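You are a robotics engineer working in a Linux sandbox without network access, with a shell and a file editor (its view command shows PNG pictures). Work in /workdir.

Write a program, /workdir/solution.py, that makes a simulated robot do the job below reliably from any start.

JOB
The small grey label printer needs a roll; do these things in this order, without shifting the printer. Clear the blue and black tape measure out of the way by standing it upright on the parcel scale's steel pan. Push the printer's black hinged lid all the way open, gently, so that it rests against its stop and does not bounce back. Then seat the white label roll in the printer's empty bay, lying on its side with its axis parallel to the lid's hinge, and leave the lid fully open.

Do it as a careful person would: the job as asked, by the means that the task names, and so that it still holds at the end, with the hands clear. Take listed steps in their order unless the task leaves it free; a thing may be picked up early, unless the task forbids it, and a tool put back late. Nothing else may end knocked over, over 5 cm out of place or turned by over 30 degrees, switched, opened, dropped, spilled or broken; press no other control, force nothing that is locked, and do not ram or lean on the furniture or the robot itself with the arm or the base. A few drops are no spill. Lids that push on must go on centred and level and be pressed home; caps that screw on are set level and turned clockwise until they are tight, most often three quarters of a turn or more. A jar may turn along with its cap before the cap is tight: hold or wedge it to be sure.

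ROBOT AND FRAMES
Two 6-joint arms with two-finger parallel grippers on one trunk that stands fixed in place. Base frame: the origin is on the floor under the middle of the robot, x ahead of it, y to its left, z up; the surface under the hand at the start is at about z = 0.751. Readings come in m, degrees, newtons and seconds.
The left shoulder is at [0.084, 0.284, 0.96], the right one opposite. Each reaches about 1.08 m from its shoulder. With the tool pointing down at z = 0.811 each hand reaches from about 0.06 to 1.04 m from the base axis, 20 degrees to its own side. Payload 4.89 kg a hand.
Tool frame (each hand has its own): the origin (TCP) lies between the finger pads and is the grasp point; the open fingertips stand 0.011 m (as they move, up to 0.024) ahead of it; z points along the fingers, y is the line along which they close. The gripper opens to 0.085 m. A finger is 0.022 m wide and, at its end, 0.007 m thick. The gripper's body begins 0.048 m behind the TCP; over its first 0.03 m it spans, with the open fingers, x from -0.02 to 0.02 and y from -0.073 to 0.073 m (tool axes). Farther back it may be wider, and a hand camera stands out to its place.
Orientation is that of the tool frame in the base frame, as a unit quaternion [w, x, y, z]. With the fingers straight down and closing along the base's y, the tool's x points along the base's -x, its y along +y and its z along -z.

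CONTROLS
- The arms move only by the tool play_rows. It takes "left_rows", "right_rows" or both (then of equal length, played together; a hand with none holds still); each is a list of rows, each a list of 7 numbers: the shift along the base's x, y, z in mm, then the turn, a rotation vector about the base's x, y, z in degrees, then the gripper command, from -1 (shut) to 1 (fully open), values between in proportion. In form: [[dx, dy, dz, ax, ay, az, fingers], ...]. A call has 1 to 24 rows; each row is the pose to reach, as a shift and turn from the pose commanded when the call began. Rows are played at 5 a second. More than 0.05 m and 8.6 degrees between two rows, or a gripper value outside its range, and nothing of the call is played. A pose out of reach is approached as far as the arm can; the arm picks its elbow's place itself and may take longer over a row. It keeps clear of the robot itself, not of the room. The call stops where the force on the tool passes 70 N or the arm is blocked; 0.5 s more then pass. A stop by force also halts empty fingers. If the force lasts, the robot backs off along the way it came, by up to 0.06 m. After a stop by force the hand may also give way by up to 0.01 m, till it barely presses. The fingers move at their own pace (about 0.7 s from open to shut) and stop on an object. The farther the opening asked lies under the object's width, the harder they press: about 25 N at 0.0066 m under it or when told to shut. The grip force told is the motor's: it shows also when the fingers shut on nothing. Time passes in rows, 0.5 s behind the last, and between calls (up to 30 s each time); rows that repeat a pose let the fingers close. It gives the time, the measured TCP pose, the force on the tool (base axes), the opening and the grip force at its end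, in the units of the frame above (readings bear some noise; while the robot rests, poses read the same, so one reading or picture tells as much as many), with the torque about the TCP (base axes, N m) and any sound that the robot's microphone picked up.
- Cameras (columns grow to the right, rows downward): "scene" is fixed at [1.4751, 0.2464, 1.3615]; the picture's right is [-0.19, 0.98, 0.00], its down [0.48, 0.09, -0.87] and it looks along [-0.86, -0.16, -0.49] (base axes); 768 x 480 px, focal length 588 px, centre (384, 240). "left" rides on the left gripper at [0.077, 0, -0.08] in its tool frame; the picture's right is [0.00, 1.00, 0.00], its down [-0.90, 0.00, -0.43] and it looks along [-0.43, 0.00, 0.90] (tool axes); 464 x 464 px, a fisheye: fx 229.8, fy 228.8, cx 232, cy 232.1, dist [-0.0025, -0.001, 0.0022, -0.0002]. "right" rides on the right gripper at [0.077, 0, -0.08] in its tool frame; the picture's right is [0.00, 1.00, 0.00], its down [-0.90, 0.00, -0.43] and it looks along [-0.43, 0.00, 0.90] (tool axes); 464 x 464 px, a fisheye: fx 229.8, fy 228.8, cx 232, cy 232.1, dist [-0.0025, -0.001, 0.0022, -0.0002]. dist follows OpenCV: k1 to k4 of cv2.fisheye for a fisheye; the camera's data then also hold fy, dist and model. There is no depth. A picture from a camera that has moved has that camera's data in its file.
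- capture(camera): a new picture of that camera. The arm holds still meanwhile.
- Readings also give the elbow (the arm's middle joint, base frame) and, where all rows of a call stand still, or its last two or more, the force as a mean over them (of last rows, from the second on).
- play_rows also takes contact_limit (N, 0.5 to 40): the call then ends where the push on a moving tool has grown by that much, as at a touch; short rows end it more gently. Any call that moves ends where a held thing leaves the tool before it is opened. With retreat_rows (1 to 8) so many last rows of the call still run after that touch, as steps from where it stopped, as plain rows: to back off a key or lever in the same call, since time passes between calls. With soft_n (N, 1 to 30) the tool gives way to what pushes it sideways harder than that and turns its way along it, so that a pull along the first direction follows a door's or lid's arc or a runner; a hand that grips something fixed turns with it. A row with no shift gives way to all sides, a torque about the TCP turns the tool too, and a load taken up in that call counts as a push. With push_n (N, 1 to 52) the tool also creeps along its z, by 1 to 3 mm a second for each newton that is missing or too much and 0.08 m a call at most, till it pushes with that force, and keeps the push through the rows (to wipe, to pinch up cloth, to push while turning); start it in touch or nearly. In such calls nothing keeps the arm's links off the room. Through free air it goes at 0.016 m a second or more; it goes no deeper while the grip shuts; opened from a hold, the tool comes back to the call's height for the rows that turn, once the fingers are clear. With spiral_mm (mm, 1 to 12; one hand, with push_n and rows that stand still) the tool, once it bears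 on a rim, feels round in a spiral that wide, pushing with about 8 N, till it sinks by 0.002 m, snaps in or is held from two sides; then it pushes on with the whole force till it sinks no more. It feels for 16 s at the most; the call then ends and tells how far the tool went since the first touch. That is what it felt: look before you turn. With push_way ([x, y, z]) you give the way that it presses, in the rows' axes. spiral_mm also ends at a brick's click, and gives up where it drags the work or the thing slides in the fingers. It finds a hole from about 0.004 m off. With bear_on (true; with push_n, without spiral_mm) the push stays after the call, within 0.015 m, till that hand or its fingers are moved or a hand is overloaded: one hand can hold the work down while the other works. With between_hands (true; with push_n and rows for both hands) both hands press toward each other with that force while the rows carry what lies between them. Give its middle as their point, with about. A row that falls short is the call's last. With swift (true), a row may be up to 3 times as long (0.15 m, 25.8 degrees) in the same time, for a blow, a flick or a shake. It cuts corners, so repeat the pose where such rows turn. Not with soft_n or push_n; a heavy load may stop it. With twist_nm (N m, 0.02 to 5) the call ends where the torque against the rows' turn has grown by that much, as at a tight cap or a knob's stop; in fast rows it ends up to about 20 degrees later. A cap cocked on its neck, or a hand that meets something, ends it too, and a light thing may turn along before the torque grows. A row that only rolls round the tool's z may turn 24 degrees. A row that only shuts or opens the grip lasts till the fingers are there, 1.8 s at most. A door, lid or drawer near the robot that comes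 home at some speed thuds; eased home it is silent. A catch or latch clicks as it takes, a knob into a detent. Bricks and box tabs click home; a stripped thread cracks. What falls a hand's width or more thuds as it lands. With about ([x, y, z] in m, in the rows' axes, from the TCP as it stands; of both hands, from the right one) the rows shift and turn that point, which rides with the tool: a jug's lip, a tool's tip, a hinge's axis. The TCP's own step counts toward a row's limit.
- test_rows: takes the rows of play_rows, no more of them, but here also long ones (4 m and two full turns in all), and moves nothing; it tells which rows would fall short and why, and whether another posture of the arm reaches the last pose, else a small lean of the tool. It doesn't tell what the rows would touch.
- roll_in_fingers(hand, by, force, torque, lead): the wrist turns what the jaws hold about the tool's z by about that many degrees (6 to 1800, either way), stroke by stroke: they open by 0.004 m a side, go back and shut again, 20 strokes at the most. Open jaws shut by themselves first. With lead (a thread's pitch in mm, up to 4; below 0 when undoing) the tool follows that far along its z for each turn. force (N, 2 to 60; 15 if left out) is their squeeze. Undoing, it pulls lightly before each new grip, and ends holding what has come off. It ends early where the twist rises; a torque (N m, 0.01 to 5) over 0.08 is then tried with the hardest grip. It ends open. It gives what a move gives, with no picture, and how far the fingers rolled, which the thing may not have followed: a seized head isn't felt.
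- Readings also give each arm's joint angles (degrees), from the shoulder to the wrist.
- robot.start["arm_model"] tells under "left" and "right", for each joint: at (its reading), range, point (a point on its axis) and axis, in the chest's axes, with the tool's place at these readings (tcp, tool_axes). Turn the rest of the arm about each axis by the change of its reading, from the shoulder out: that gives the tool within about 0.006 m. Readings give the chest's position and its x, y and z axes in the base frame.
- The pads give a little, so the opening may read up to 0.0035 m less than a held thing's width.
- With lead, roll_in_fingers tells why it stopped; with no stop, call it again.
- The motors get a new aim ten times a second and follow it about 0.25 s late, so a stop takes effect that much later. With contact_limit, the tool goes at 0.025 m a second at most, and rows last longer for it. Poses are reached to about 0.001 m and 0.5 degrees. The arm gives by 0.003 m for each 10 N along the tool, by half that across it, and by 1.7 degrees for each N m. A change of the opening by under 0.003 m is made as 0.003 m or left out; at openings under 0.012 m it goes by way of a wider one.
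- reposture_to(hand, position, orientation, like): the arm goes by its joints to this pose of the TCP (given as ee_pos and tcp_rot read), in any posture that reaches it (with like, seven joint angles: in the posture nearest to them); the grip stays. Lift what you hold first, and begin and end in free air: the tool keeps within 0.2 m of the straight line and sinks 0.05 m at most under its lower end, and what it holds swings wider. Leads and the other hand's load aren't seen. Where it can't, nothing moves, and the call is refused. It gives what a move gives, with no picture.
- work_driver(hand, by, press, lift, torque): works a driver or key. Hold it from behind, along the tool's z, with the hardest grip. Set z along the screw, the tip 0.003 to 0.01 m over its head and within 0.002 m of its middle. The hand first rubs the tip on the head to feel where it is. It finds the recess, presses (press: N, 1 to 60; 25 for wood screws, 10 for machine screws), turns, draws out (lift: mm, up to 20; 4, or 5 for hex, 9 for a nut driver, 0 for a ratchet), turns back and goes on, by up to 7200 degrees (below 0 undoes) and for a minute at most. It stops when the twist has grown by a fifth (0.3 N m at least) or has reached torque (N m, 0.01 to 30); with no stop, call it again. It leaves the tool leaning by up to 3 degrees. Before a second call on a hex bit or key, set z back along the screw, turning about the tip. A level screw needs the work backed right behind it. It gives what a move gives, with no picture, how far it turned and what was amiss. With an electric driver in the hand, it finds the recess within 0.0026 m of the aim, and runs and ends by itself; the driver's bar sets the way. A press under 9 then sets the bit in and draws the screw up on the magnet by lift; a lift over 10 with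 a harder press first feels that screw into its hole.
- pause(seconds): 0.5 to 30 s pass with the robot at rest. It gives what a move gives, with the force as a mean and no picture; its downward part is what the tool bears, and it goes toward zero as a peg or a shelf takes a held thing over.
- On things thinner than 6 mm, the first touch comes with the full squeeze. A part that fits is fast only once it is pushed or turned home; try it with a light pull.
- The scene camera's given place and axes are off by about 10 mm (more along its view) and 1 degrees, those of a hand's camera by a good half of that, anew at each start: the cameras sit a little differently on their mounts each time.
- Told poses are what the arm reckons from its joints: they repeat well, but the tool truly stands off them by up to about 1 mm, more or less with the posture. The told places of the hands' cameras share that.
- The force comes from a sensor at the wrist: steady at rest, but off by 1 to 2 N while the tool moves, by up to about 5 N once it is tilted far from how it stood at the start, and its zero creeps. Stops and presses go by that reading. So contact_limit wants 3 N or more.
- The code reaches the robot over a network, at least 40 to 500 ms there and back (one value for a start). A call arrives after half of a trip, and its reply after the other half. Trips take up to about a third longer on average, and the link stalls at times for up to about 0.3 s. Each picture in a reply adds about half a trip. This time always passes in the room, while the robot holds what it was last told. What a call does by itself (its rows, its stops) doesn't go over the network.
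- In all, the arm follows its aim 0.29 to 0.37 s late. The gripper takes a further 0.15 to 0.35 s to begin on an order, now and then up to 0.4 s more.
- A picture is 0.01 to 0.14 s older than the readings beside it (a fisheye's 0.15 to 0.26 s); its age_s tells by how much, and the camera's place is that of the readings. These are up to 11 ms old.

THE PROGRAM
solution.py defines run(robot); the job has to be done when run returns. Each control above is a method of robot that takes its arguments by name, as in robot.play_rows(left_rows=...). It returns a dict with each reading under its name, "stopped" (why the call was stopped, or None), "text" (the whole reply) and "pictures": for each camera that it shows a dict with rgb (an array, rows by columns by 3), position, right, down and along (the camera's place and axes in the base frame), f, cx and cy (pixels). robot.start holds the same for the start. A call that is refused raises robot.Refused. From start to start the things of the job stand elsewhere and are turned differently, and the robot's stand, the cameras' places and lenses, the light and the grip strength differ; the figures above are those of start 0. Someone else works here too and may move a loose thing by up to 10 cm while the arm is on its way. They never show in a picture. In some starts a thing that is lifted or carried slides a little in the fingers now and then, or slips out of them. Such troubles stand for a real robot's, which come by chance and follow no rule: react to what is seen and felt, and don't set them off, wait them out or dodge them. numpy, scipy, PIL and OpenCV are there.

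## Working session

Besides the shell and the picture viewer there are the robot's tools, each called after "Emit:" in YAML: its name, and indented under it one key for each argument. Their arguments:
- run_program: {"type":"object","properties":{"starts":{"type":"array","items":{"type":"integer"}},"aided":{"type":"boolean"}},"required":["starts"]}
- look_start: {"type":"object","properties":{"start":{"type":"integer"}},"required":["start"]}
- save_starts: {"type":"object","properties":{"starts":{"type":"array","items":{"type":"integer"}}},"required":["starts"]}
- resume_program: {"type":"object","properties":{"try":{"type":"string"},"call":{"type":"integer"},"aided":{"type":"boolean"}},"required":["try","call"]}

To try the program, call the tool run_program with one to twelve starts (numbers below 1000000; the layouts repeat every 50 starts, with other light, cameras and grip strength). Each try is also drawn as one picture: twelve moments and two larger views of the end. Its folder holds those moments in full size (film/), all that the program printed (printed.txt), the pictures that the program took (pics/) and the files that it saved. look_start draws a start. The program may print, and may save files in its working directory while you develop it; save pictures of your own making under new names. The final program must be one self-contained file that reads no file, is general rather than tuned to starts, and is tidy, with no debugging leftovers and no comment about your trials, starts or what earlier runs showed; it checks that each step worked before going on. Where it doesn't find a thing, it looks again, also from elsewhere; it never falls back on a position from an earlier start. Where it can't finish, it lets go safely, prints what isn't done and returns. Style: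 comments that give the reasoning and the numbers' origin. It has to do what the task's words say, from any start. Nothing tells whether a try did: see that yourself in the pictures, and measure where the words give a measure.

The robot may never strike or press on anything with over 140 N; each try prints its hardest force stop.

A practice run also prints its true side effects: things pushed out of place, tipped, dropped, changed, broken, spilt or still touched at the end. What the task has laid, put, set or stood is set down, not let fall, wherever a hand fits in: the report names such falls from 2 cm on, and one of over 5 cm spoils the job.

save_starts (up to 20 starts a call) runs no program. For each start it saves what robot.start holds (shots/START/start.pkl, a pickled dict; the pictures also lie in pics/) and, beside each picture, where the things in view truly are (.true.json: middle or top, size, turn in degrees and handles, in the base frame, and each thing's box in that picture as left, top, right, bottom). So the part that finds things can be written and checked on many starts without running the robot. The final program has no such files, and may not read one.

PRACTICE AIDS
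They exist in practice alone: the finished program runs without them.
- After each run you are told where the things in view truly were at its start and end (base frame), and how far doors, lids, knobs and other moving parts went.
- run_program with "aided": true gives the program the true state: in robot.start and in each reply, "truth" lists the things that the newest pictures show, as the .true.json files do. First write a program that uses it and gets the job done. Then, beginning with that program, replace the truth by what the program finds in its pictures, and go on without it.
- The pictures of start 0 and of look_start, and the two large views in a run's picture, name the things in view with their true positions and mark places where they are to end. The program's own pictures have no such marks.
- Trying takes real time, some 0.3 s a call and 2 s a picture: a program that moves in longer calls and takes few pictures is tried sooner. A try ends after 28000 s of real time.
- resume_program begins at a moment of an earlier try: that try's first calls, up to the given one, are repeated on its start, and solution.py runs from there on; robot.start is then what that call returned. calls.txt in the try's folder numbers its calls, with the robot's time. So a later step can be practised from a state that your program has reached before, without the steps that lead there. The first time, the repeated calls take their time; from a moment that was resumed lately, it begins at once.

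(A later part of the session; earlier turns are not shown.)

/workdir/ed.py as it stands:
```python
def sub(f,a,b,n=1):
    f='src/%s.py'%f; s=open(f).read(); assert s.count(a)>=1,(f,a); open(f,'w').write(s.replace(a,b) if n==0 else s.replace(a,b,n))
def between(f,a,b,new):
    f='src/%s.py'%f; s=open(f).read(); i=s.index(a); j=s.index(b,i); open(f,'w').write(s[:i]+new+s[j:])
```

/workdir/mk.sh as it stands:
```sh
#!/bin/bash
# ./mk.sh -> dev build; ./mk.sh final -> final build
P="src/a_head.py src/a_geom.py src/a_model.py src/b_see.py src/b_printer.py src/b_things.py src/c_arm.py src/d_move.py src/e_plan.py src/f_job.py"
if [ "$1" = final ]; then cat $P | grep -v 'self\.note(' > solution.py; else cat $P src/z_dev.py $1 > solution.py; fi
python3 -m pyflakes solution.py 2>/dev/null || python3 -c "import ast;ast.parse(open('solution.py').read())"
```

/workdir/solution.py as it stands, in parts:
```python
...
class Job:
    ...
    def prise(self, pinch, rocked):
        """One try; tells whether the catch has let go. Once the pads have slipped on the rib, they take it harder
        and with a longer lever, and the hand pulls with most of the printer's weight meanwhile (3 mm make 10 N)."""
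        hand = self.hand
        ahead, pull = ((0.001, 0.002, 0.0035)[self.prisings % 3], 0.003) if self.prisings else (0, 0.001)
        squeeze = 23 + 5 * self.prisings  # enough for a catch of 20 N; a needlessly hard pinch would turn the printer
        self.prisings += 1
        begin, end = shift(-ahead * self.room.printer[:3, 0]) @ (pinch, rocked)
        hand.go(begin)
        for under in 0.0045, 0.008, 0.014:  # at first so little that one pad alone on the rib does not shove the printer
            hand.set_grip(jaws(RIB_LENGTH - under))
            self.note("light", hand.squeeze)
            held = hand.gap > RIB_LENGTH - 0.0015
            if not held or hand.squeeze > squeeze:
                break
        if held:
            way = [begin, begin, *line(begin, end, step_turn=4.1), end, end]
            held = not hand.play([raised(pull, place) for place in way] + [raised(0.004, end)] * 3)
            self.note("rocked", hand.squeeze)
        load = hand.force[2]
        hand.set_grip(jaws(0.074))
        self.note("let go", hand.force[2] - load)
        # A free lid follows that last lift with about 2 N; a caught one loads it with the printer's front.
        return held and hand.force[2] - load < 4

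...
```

```bash
cd /workdir && cat src/f_job.py | tail -n +322
```

```text
    def sweep_lid(self, start):
        """Gets a fingertip under the lid's edge at that angle, swings the lid up, and eases it against its stop."""
        hand, printer = self.hand, self.room.printer
        self.stop_felt = False
        _, _, hook = first(hand.ranked(lid_sweeps(printer), ("printer", "lid")), "lift the lid")
        hand.travel([raised(0.035, hook(start, -0.012))], OPEN)
        hand.go(hook(start, -0.012))
        way = []
        if start == LID_AJAR:
            # The corner lifts the lid till that stays up by itself, and drops back to get a deeper hold in free air.
            depth = self.find_gap(hook)
            self.note("entry", depth, hook.args[1:3], np.ravel(hook.args[3:]))
            way = [hook(a, depth + np.interp(a, (5, 15, 45), (0, 0.001, 0.003))) for a in np.arange(start, LID_STAYS, 2)]
            way += [hook(LID_STAYS - back, depth + 0.002) for back in (2, 4, 6)]
            start = LID_STAYS - 8
        way += [hook(a, 0.012) for a in np.r_[start:LID_STOP - 5:2, LID_STOP - 5]]
        stopped = hand.play(way, contact_limit=6)
        self.note("arc %s" % stopped)
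        if not stopped:
            free = hand.feel()
            for angle in np.arange(LID_STOP - 4.5, LID_STOP + 4, 0.5):
                hand.play([hook(angle, 0.012)] * 3)
                if (free - hand.force) @ printer[:3, 0] > 2:  # the printer would slide at 8 N
                    self.stop_felt = True
                    break
            self.note("stop", angle)
            hand.go(hook(LID_STOP - 5, 0.012), 0.002)
        hand.go(hand.aim @ shift(-0.05 * Z))

    def open_lid(self):
        """A picture may be off by 8 degrees, so that the lid lies at its stop has to be felt as well."""
        places = []
        angle = self.check_printer(places)[1]
        if self.stop_felt and angle > LID_STOP - 10:
            return True
        while 15 < angle < 50 and len(places) < 4:  # it does not stay there by itself, but from straight above a shut lid can look so
            angle = self.check_printer(places)[1]
        shut = angle <= (15 if self.prisings else 50)
        if shut:
            self.room.swing_lid(0)
            self.unlatch()
        self.sweep_lid(LID_AJAR if shut else min(angle, LID_STOP) - 15)
        self.room.swing_lid(LID_STOP)
        return False

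    # ------------------------------------------------------------ the roll

    def lower_into_bay(self, seat, above):
        """The side guides leave under 10 mm at each end; if the roll lands on one or on the rim, it is tried a little aside."""
        hand = self.hand
        hand.carry(above)
        for aside in ((0, 0), (0, 0.005), (0, -0.005), (-0.004, 0), (0.004, 0), (0, 0.012), (0, -0.012)):
            place = shift(self.room.printer[:3, :2] @ aside) @ seat
            hand.go(raised(0.06, place), 0.01)
            hand.touch(place, 0.004, 3.5)
            self.note("seat", (hand.pose - seat)[2, 3])
            if (hand.pose - place)[2, 3] < 0.003:
                hand.set_grip(jaws(hand.gap + 0.004))  # the bay has no room for more
                hand.go(raised(0.045, place), 0.01)
                hand.go(above, grip=OPEN)
                return
        hand.go(raised(0.06, place), 0.01)
        hand.go(above)
        raise Failed("the roll does not go down into the bay")

    def stand_roll_up(self, roll):
        """A roll that has fallen into the bay askew gives no hold to take it out by until it stands on end."""
        hand = self.hand
        pinches = hand.ranked(roll_pinches(self.room.printer, roll), (Roll.name, "printer", "lid"))
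        _, (near, pinch, up, over), _ = first(pinches, "get at the roll in the bay")
        hand.travel([near], OPEN)
        for inward in (0, 0.006, 0.012):  # the higher of the two fingers may pass just outside the rim
            aside = shift(inward * unit((over - up)[:3, 3]))
            hand.touch(aside @ pinch, 0.004, 5)
            self.note("in", apart(hand.pose, aside @ pinch))
            if apart(hand.pose, aside @ pinch) > 0.005:
                break
            hand.set_grip(jaws(2 * ROLL_RADIUS - 0.003))  # lightly, so that it can swing
            if hand.gap > 2 * ROLL_RADIUS - 0.0015:
                hand.touch(aside @ up, 0.004, 6)
                self.note("level", apart(hand.pose, aside @ up))
                hand.touch(over, 0.001)  # a harder push on a guide would turn the printer
                self.note("level", apart(hand.pose, over))
                break
            hand.set_grip(OPEN)
        hand.set_grip(OPEN)
        hand.go(hand.aim @ shift(-0.06 * Z), 0.01)

    def look_into_bay(self):
        """From three sides: whether the roll is seated; its frame, if it is in the bay at all; and the views."""
        places = []
        views = [self.check_printer(places)[0] for _ in range(3)]
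        seated, roll = self.roll.in_bay(views, self.room.printer)
        self.note("bay", int(seated), frame=roll, name="roll", views=views, thing=self.roll)
        return seated, roll, views

    def seat_roll(self):
        room, roll = self.room, None
        if Roll.name in self.last_seen:  # after a try
            if box_gap(self.last_seen[Roll.name], room.printer, PRINTER) < 0.1:
                seated, roll, views = self.look_into_bay()
                if seated:
                    self.remember(self.roll, roll)
                    return True
            self.see_through(self.open_lid)  # what went wrong may have moved the lid or the printer
        if roll is None:
            roll, views = self.locate(self.roll, apply(room.bench, (-0.5, -0.2, -0.03)))
        self.remember(self.roll, roll)
        off_seat = inverse(room.printer @ ROLL_SEATED) @ roll
        if apart(off_seat, np.eye(4)) < 0.045 and abs(off_seat[1, 0]) < 0.25 < abs(off_seat[0, 0]):  # in the bay, one end on a guide
            self.stand_roll_up(roll)
        else:
            self.move(self.roll, roll, views, roll_grasps(roll), roll_placings, self.lower_into_bay, roll_stopovers)
        return False

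    # ------------------------------------------------------------ all of it

    def get_bearings(self):
        if self.room.printer is None:
            self.find_printer()
            self.note("first")
            self.choose_hand()
        self.survey()
        return True

    def see_through(self, step):
        """A step looks whether it is done and tells so; if it is not, it makes one try."""
        trouble = "it does not stay as it is put"
        for _ in range(TRIES):
            try:
                if step():
                    return
            except (Failed, self.robot.Refused) as mishap:
                trouble = str(mishap)
                self.note("TROUBLE %s" % trouble)
        raise Stuck(trouble)

    def run(self):
        steps = [("stand the tape measure on the pan", self.clear_tape), ("open the lid", self.open_lid), ("seat the roll", self.seat_roll)]
        undone = {name for name, _ in steps}
        try:
            self.see_through(self.get_bearings)
            for name, step in steps + steps[1::-1]:  # at the end, the earlier steps must still hold
                undone.add(name)
                self.see_through(step)
                undone.remove(name)
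        except Stuck as trouble:
            print("Giving up: %s. Not done: %s." % (trouble, "; ".join(name for name, _ in steps if name in undone)))
        with contextlib.suppress(self.robot.Refused):
            self.let_go()
            self.draw_back(self.hand)
        self.note("end")


def run(robot):
    Job(robot).run()
```

```bash
cd /workdir && cat > e_tmp.py <<'EOF'
from ed import *
sub('f_job', "squeeze = 23 + 5 * self.prisings  # enough for a catch of 20 N; a needlessly hard pinch would turn the printer",
 "squeeze = 20 + 8 * self.prisings  # N; the rib slips once the catch outweighs this, but a needlessly hard pinch turns the printer")
EOF
python3 e_tmp.py && ./mk.sh final && awk 'length>140' solution.py | head; grep -n "note\|truth\|open(" solution.py; wc -l solution.py; cat judge.py | head -50
```

```text
805:        """The options that leave that much room, the best first, each as its cost, poses and note."""
809:        dislikes, poses, notes = zip(*options)
815:        return [(cost[k], poses[k], notes[k]) for k in np.argsort(cost) if room[k] >= least and abs(rolls[k]).max() < 165]
877:# Each generator yields (dislike, poses, note). The dislike is counted against the room, in metres,
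878:# that the poses leave round the arm; the note tells the caller what was chosen.
917:    line with the pads. The note is the hold: the tool's pose in its frame, and the width.
1512 solution.py
import sys,glob
for d in sorted(glob.glob('runs/%s_*'%sys.argv[1]),key=lambda d:int(d.split('start')[1])):
    print(d,'printed:',repr(open(d+'/printed.txt').read()[:200]))
```

```bash
cd /workdir && cat src/c_arm.py src/d_move.py | grep -v 'self\.note('
```

```text
# ---------------------------------------------------------------- the arm's shape and reach

# Balls (x, y, z, radius; tool frame) that cover the open gripper, and then its camera and the last wrist link.
GRIPPER_BALLS = ([(x, y, 0.005, 0.0065) for x in (-0.005, 0.005) for y in (-0.046, 0.046)]
                 + [(0, y, z, r) for y in (-0.052, 0.052) for z, r in ((-0.014, 0.012), (-0.045, 0.024), (-0.075, 0.024))]
                 + [(0, 0, -0.07, 0.03)])
HAND_BALLS = np.array(GRIPPER_BALLS + [(0.085, 0, -0.095, 0.026), (-0.04, 0, -0.105, 0.034)]
                      + [(0, 0, z, 0.043) for z in (-0.11, -0.15, -0.19, -0.23, -0.26)])


class Arm:
    """Closed-form kinematics of one arm, in the elbow-up posture that it starts in.

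    Three parallel joints swing in an upright plane that the first joint aims; the wrist stands
    out sideways from that plane. All lengths and signs are read from the robot's arm model.
    """

    def __init__(self, start, side):
        model = start["arm_model"][side]
        used = [0, 1, 3, 4, 5, 6]  # the third entry is a dummy joint
        point = np.array(model["point"])[used] + start["chest position"]
        axis = np.array(model["axis"])[used]
        across = axis[1]
        self.limits = np.array(model["range"])[used]
        self.base = point[0]
        self.sense = np.sign(axis[0, 2])  # the two arms are mirror images
        self.out = (point - self.base) @ across
        flat = point - np.outer(self.out, across)
        self.upper, self.fore = np.linalg.norm(np.diff(flat[1:4], axis=0), axis=1)
        self.wrist = abs((point[5] - point[4]) @ axis[4])
        self.hand = abs((np.array(model["tcp"]) + start["chest position"] - point[4]) @ axis[5])
        self.padding = 0.0  # added to the links' thickness

    def _plane(self, tcp, tool_z):
        """Heading of the arm's plane, its normal, and the direction of the middle wrist link."""
        centre = tcp - self.hand * tool_z - self.base
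        span = np.maximum(np.hypot(centre[:, 0], centre[:, 1]), abs(self.out[4]) + 1e-6)
        heading = np.arctan2(centre[:, 1], centre[:, 0]) - np.arcsin(self.out[4] / span)
        across = np.stack([-np.sin(heading), np.cos(heading), 0 * heading], -1)
        return centre, heading, across, unit(np.cross(tool_z, across))

    def solve(self, poses):
        """For tool poses: joint angles, degrees left to the nearest limit, and covering balls."""
        poses = np.asarray(poses).reshape(-1, 4, 4)
        tool_x, tool_y, tool_z, tcp = (poses[:, :3, k] for k in range(4))
        centre, heading, across, link = self._plane(tcp, tool_z)
        ahead = np.cross(across, Z)
        inner = centre - self.wrist * link
        r, h = (inner * ahead).sum(-1), inner[:, 2]
        cos_elbow = (r * r + h * h - self.upper ** 2 - self.fore ** 2) / (2 * self.upper * self.fore)
        bend = np.arccos(np.clip(cos_elbow, -1, 1))
        lean = np.arctan2(r, h) - np.arctan2(self.fore * np.sin(bend), self.upper + self.fore * np.cos(bend))
        q = np.degrees(np.stack([
            self.sense * heading, lean, bend,
            lean + bend + np.arctan2(link[:, 2], (link * ahead).sum(-1)),
            np.arccos(np.clip(self.sense * (tool_z * across).sum(-1), -1, 1)),
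            self.sense * np.arctan2((tool_y * link).sum(-1), -(tool_x * link).sum(-1))], -1))
        spare = np.minimum(q - self.limits[:, 0], self.limits[:, 1] - q).min(-1)
        # The wrist is singular where the tool lies along the plane's normal: keep 20 degrees off.
        spare = np.minimum(spare, np.minimum(q[:, 4], 180 - q[:, 4]) - 20)
        spare = np.minimum(spare, q[:, 3] - 20)  # below that the hand folds back under the forearm
        spare = np.where(np.hypot(centre[:, 0], centre[:, 1]) > 0.22, spare, -90)

        elbow = self.base + self.upper * (np.sin(lean)[:, None] * ahead + np.cos(lean)[:, None] * Z)
        wrist2 = self.base + inner
        wrist1 = wrist2 + (self.out[3] - self.out[4]) * across
        outward = -np.sign(self.out[4]) * across
        balls = [(self.base + t * (elbow - self.base) + self.out[1] * across, 0.062) for t in np.linspace(0, 1, 7)]
        forearm = np.linspace(0, 1, 21)
        girth = np.interp(forearm, (0.15, 0.2, 0.65, 0.8), (0.06, 0.039, 0.039, 0.064))  # a tube with a collar at each end
        balls += zip(elbow + forearm[:, None, None] * (wrist1 - elbow), girth)
        balls += [((wrist1 + wrist2) / 2, 0.042), (wrist2 + 0.04 * link, 0.042)]
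        caps = wrist1 + 0.035 * outward, wrist2 - 0.025 * link, self.base + centre - 0.025 * tool_z  # of the wrist's joints
        balls += zip(caps, (0.062, 0.058, 0.058))
        hand = np.einsum("nij,kj->nki", poses[:, :3, :3], HAND_BALLS[:, :3]) + tcp[:, None]
        centres = np.concatenate([hand, np.stack([c for c, _ in balls], 1)], 1)
        return q, spare, centres, np.r_[HAND_BALLS[:, 3], [radius + self.padding for _, radius in balls]]

    def sweep(self, a, b, step=0.04):
        """Poses from a to b: the TCP goes straight and the last joint never passes its end stop."""
        rolls = self.solve([a, b])[0][:, 5] * self.sense
        t = np.linspace(0, 1, 121)[:, None]
        tcp = a[:3, 3] + t * (b[:3, 3] - a[:3, 3])
        tool_z = unit(a[:3, 2] + t * (b[:3, 2] - a[:3, 2]))
        way = self.rolled(tcp, tool_z, rolls[0] + t[:, 0] * (rolls[1] - rolls[0]))
        turns = Rotation.from_matrix(way[1:, :3, :3] @ way[:-1, :3, :3].transpose(0, 2, 1)).magnitude()
        effort = np.cumsum(np.maximum(np.degrees(turns) / 6.0, np.linalg.norm(np.diff(tcp, axis=0), axis=1) / step))
        marks = np.linspace(0, effort[-1], int(effort[-1]) + 2)[1:-1]
        return list(way[np.searchsorted(effort, marks) + 1]) + [b]

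    def rolled(self, tcp, tool_z, roll):
        """Tool poses from their places, directions and last joint angles."""
        link = self._plane(tcp, tool_z)[3]
        roll = np.radians(roll)[:, None]
        tool_x = -np.cos(roll) * link - np.sin(roll) * np.cross(tool_z, link)
        out = np.tile(np.eye(4), (len(tcp), 1, 1))
        out[:, :3] = np.stack([tool_x, np.cross(tool_z, tool_x), tool_z, tcp], -1)
        return out


# ---------------------------------------------------------------- moving

OPEN, SHUT = 1.0, -1.0
JAW = 0.085  # full opening
SAG = 0.025  # a load that meets something has slid by about the height at which it was carried over it


class Failed(Exception):
    """Something did not work this time."""


class Stuck(Exception):
    """The job cannot be finished."""


def first(choices, what):
    for choice in choices:
        return choice
    raise Failed("the arm has no room or reach to " + what)


def jaws(width):
    """Gripper command for that opening."""
    return float(np.clip(2 * width / JAW - 1, SHUT, OPEN))


class Hand:
    """One arm with its gripper. The room tells what it has to keep clear of."""

    def __init__(self, robot, side, room):
        self.robot, self.side, self.room = robot, side, room
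        self.arm = Arm(robot.start, side)
        self.other = None
        self.grip = OPEN
        self.load = None  # what it carries: middle (tool frame), radius, width between the fingers
        self.read(robot.start)
        self.aim = self.pose  # the commanded pose, from which rows count

    def read(self, reply):
        rot = Rotation.from_quat(np.roll(reply[self.side + "_tcp_rot"], -1)).as_matrix()
        self.pose = pose(rot, reply[self.side + "_ee_pos"])
        self.force = np.array(reply[self.side + "_force"])
        self.gap, self.squeeze = reply[self.side + "_finger_gap"], reply[self.side + "_finger_force"]

    def holds(self):
        return self.load is not None and abs(self.gap - self.load[2]) < 0.006

    def play(self, poses, grip=None, **options):
        """Goes through these poses; returns why it was stopped, or None."""
        self.grip = self.grip if grip is None else grip
        for begin in range(0, len(poses), 24):
            part = poses[begin:begin + 24]
            rows = [[*(1000 * (p[:3, 3] - self.aim[:3, 3])), *turn_between(self.aim, p), self.grip] for p in part]
            reply = self.robot.play_rows(**{self.side + "_rows": np.round(rows, 3).tolist()}, **options)
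            self.read(reply)
            # A row out of reach is cut short without a stop being told, so compare for oneself.
            stopped = reply["stopped"] or ("it fell short" if apart(self.pose, part[-1]) > 0.015 else None)
            self.aim = self.pose if stopped else part[-1]
            if "blocked" in (stopped or ""):  # a link has met something, so the next plan has to leave more room
                self.arm.padding += 0.004
            if self.load and not self.holds():
                raise Failed("the load has slipped out of the fingers")
            if stopped:
                return stopped
        return None

    def set_grip(self, grip):
        self.load = None
        self.play([self.aim] * 4, grip)

    def feel(self):
        """The force at rest, which is much steadier than that read in motion."""
        self.read(self.robot.pause(seconds=0.5))
        return self.force

    def go(self, goal, step=0.02, **options):
        """Straight to the goal, so far a row."""
        return self.play(line(self.aim, goal, step), **options)

    def touch(self, goal, step, limit=3):
        """Straight toward the goal until something is in the way; tells whether something was.

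        The force reading wavers in motion, so a touch counts only when a second try gets no farther.
        """
        for attempt in range(8):
            before = self.pose
            stopped = self.go(goal, min(step, 0.001) if attempt else step, contact_limit=limit + 0.5 * (attempt > 0))
            if not stopped or "blocked" in stopped or (attempt and apart(self.pose, before) < 0.0015):
                break
        return bool(stopped)

    def room_left(self, poses, touching=(), slack=0):
        """For each pose, the least distance to anything in the room; below 0 also when out of reach.

        The gripper may come near the things named in touching; the hand is taken to be thinner by slack.
        """
        poses = np.asarray(poses).reshape(-1, 4, 4)
        _, spare, centres, radii = self.arm.solve(poses)
        radii[:len(HAND_BALLS)] -= slack
        left = (spare - 4) * 0.002  # a degree of joint travel counts like 2 mm of room
        for name, frame, box in self.room.obstacles():
            skip = len(GRIPPER_BALLS) if name in touching else 0
            left = np.minimum(left, (box_gap(centres[:, skip:], frame, box) - radii[skip:]).min(1))
        if self.load:
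            left = np.minimum(left, self.room.clearance(placed(poses, self.load[0][None])[:, 0]) - self.load[1])
        _, _, others, other_radii = self.other.arm.solve(self.other.pose)
        between = np.linalg.norm(centres[:, ::2, None] - others[0, ::2], axis=-1) - radii[::2, None] - other_radii[::2]
        return np.minimum(left, between.min((1, 2)) - 0.03)

    def ranked(self, options, touching=(), least=0.002, start=None, slack=0):
        """The options that leave that much room, the best first, each as its cost, poses and note."""
        options = list(options)
        if not options:
            return []
        dislikes, poses, notes = zip(*options)
        poses = np.array(poses)
        room = self.room_left(poses, touching, slack).reshape(poses.shape[:2]).min(1)
        rolls = self.arm.solve(poses)[0][:, 5].reshape(poses.shape[:2])
        rolling = abs(np.diff(rolls, prepend=self.arm.solve(self.aim if start is None else start)[0][0, 5])).sum(1)
        cost = np.array(dislikes) + 0.05 * np.exp((least - room) / 0.01) + 2e-5 * rolling
        return [(cost[k], poses[k], notes[k]) for k in np.argsort(cost) if room[k] >= least and abs(rolls[k]).max() < 165]

    def route(self, start, goal):
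        """A clear way, or None. Two via poses are bent away from what is in the way."""
        needed = min(0.02, *(self.room_left([start, goal]) - 0.004))
        rolls = self.arm.solve([start, goal])[0][:, 5] * self.arm.sense
        ends = [np.r_[place[:3, 3], place[:3, 2], roll] for place, roll in zip((start, goal), rolls)]
        vias = np.linspace(*ends, 5)[1::2]
        spread = np.array([0.08, 0.08, 0.08, 0.2, 0.2, 0.0, 25.0])  # of a via's place, direction and roll

        def rate(trial):
            stops = [start, *self.arm.rolled(trial[:, :3], unit(trial[:, 3:6]), trial[:, 6]), goal]
            way = [p for a, b in zip(stops, stops[1:]) for p in self.arm.sweep(a, b)]
            left = self.room_left(way)
            return 0.04 * len(way) + 10 * np.maximum(0.04 - left, 0).sum() + 100 * max(needed - left.min(), 0), way, left.min()

        best = rate(vias)
        dice = np.random.default_rng(0)
        for attempt in range(600):
            if best[2] > 0.035 or (attempt > 120 and best[2] >= needed):
                break
            trial = vias + dice.normal(size=vias.shape) * spread * dice.uniform(0.2, 1.2) * (dice.random(vias.shape) < 0.5)
            rated = rate(trial)
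            if rated[0] < best[0]:
                vias, best = trial, rated
        return best[1] if best[2] >= needed else None

    def travel(self, goals, grip=None):
        """To the first of the goals that there is a way to. It leads through free air, so nothing should stop it."""
        way = first(filter(None, (self.route(self.aim, goal) for goal in goals)), "get there")
        stopped = self.play([*way, way[-1], way[-1]], grip)
        if stopped:
            raise Failed("the %s arm did not get through: %s" % (self.side, stopped))
        self.aim = self.pose  # at rest in free air the two agree; this clears what earlier stops left unknown

    def low_way(self, goal):
        """A way for the load: if there is room, straight and just clear of things, so that it has not far to fall."""
        way = np.array([self.aim, *self.arm.sweep(self.aim, goal, 0.03)])
        middles = placed(way, self.load[0][None])
        heights = self.room.bench[2, 3] + np.arange(-0.05, 0.3, 0.004)
        clear = self.room.clearance(middles * (1, 1, 0) + heights[:, None] * Z) > self.load[1] + 0.01
        span = np.linalg.norm(middles[..., :2] - middles[:, 0, :2], axis=-1)
        way[:, 2, 3] += (heights[clear.argmax(1)] - span).max(1) - middles[:, 0, 2]  # slopes of 45 degrees at most
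        stops = [self.aim, *way, goal]
        if self.room_left(way).min() > min(0.008, self.room_left([way[0], goal]).min() - 0.002) > -0.004:
            return [p for a, b in zip(stops, stops[1:]) for p in line(a, b, 0.045)]
        return line(self.aim, way[0]) + first(filter(None, [self.route(way[0], goal)]), "carry its load")

    def carry(self, goal):
        """Takes the load to the goal, or over it. A load that has slid down in the fingers is felt
        when it meets something, before it is dragged, and is carried higher from there on."""
        for _ in range(4):
            if not self.play([*self.low_way(goal), goal, goal], contact_limit=5):
                self.aim = self.pose
                return
            self.go(raised(SAG, self.aim), 0.01)
            goal = raised(SAG, goal)
            self.load[0][:] -= SAG * self.aim[2, :3]
        raise Failed("the load keeps meeting something")
```

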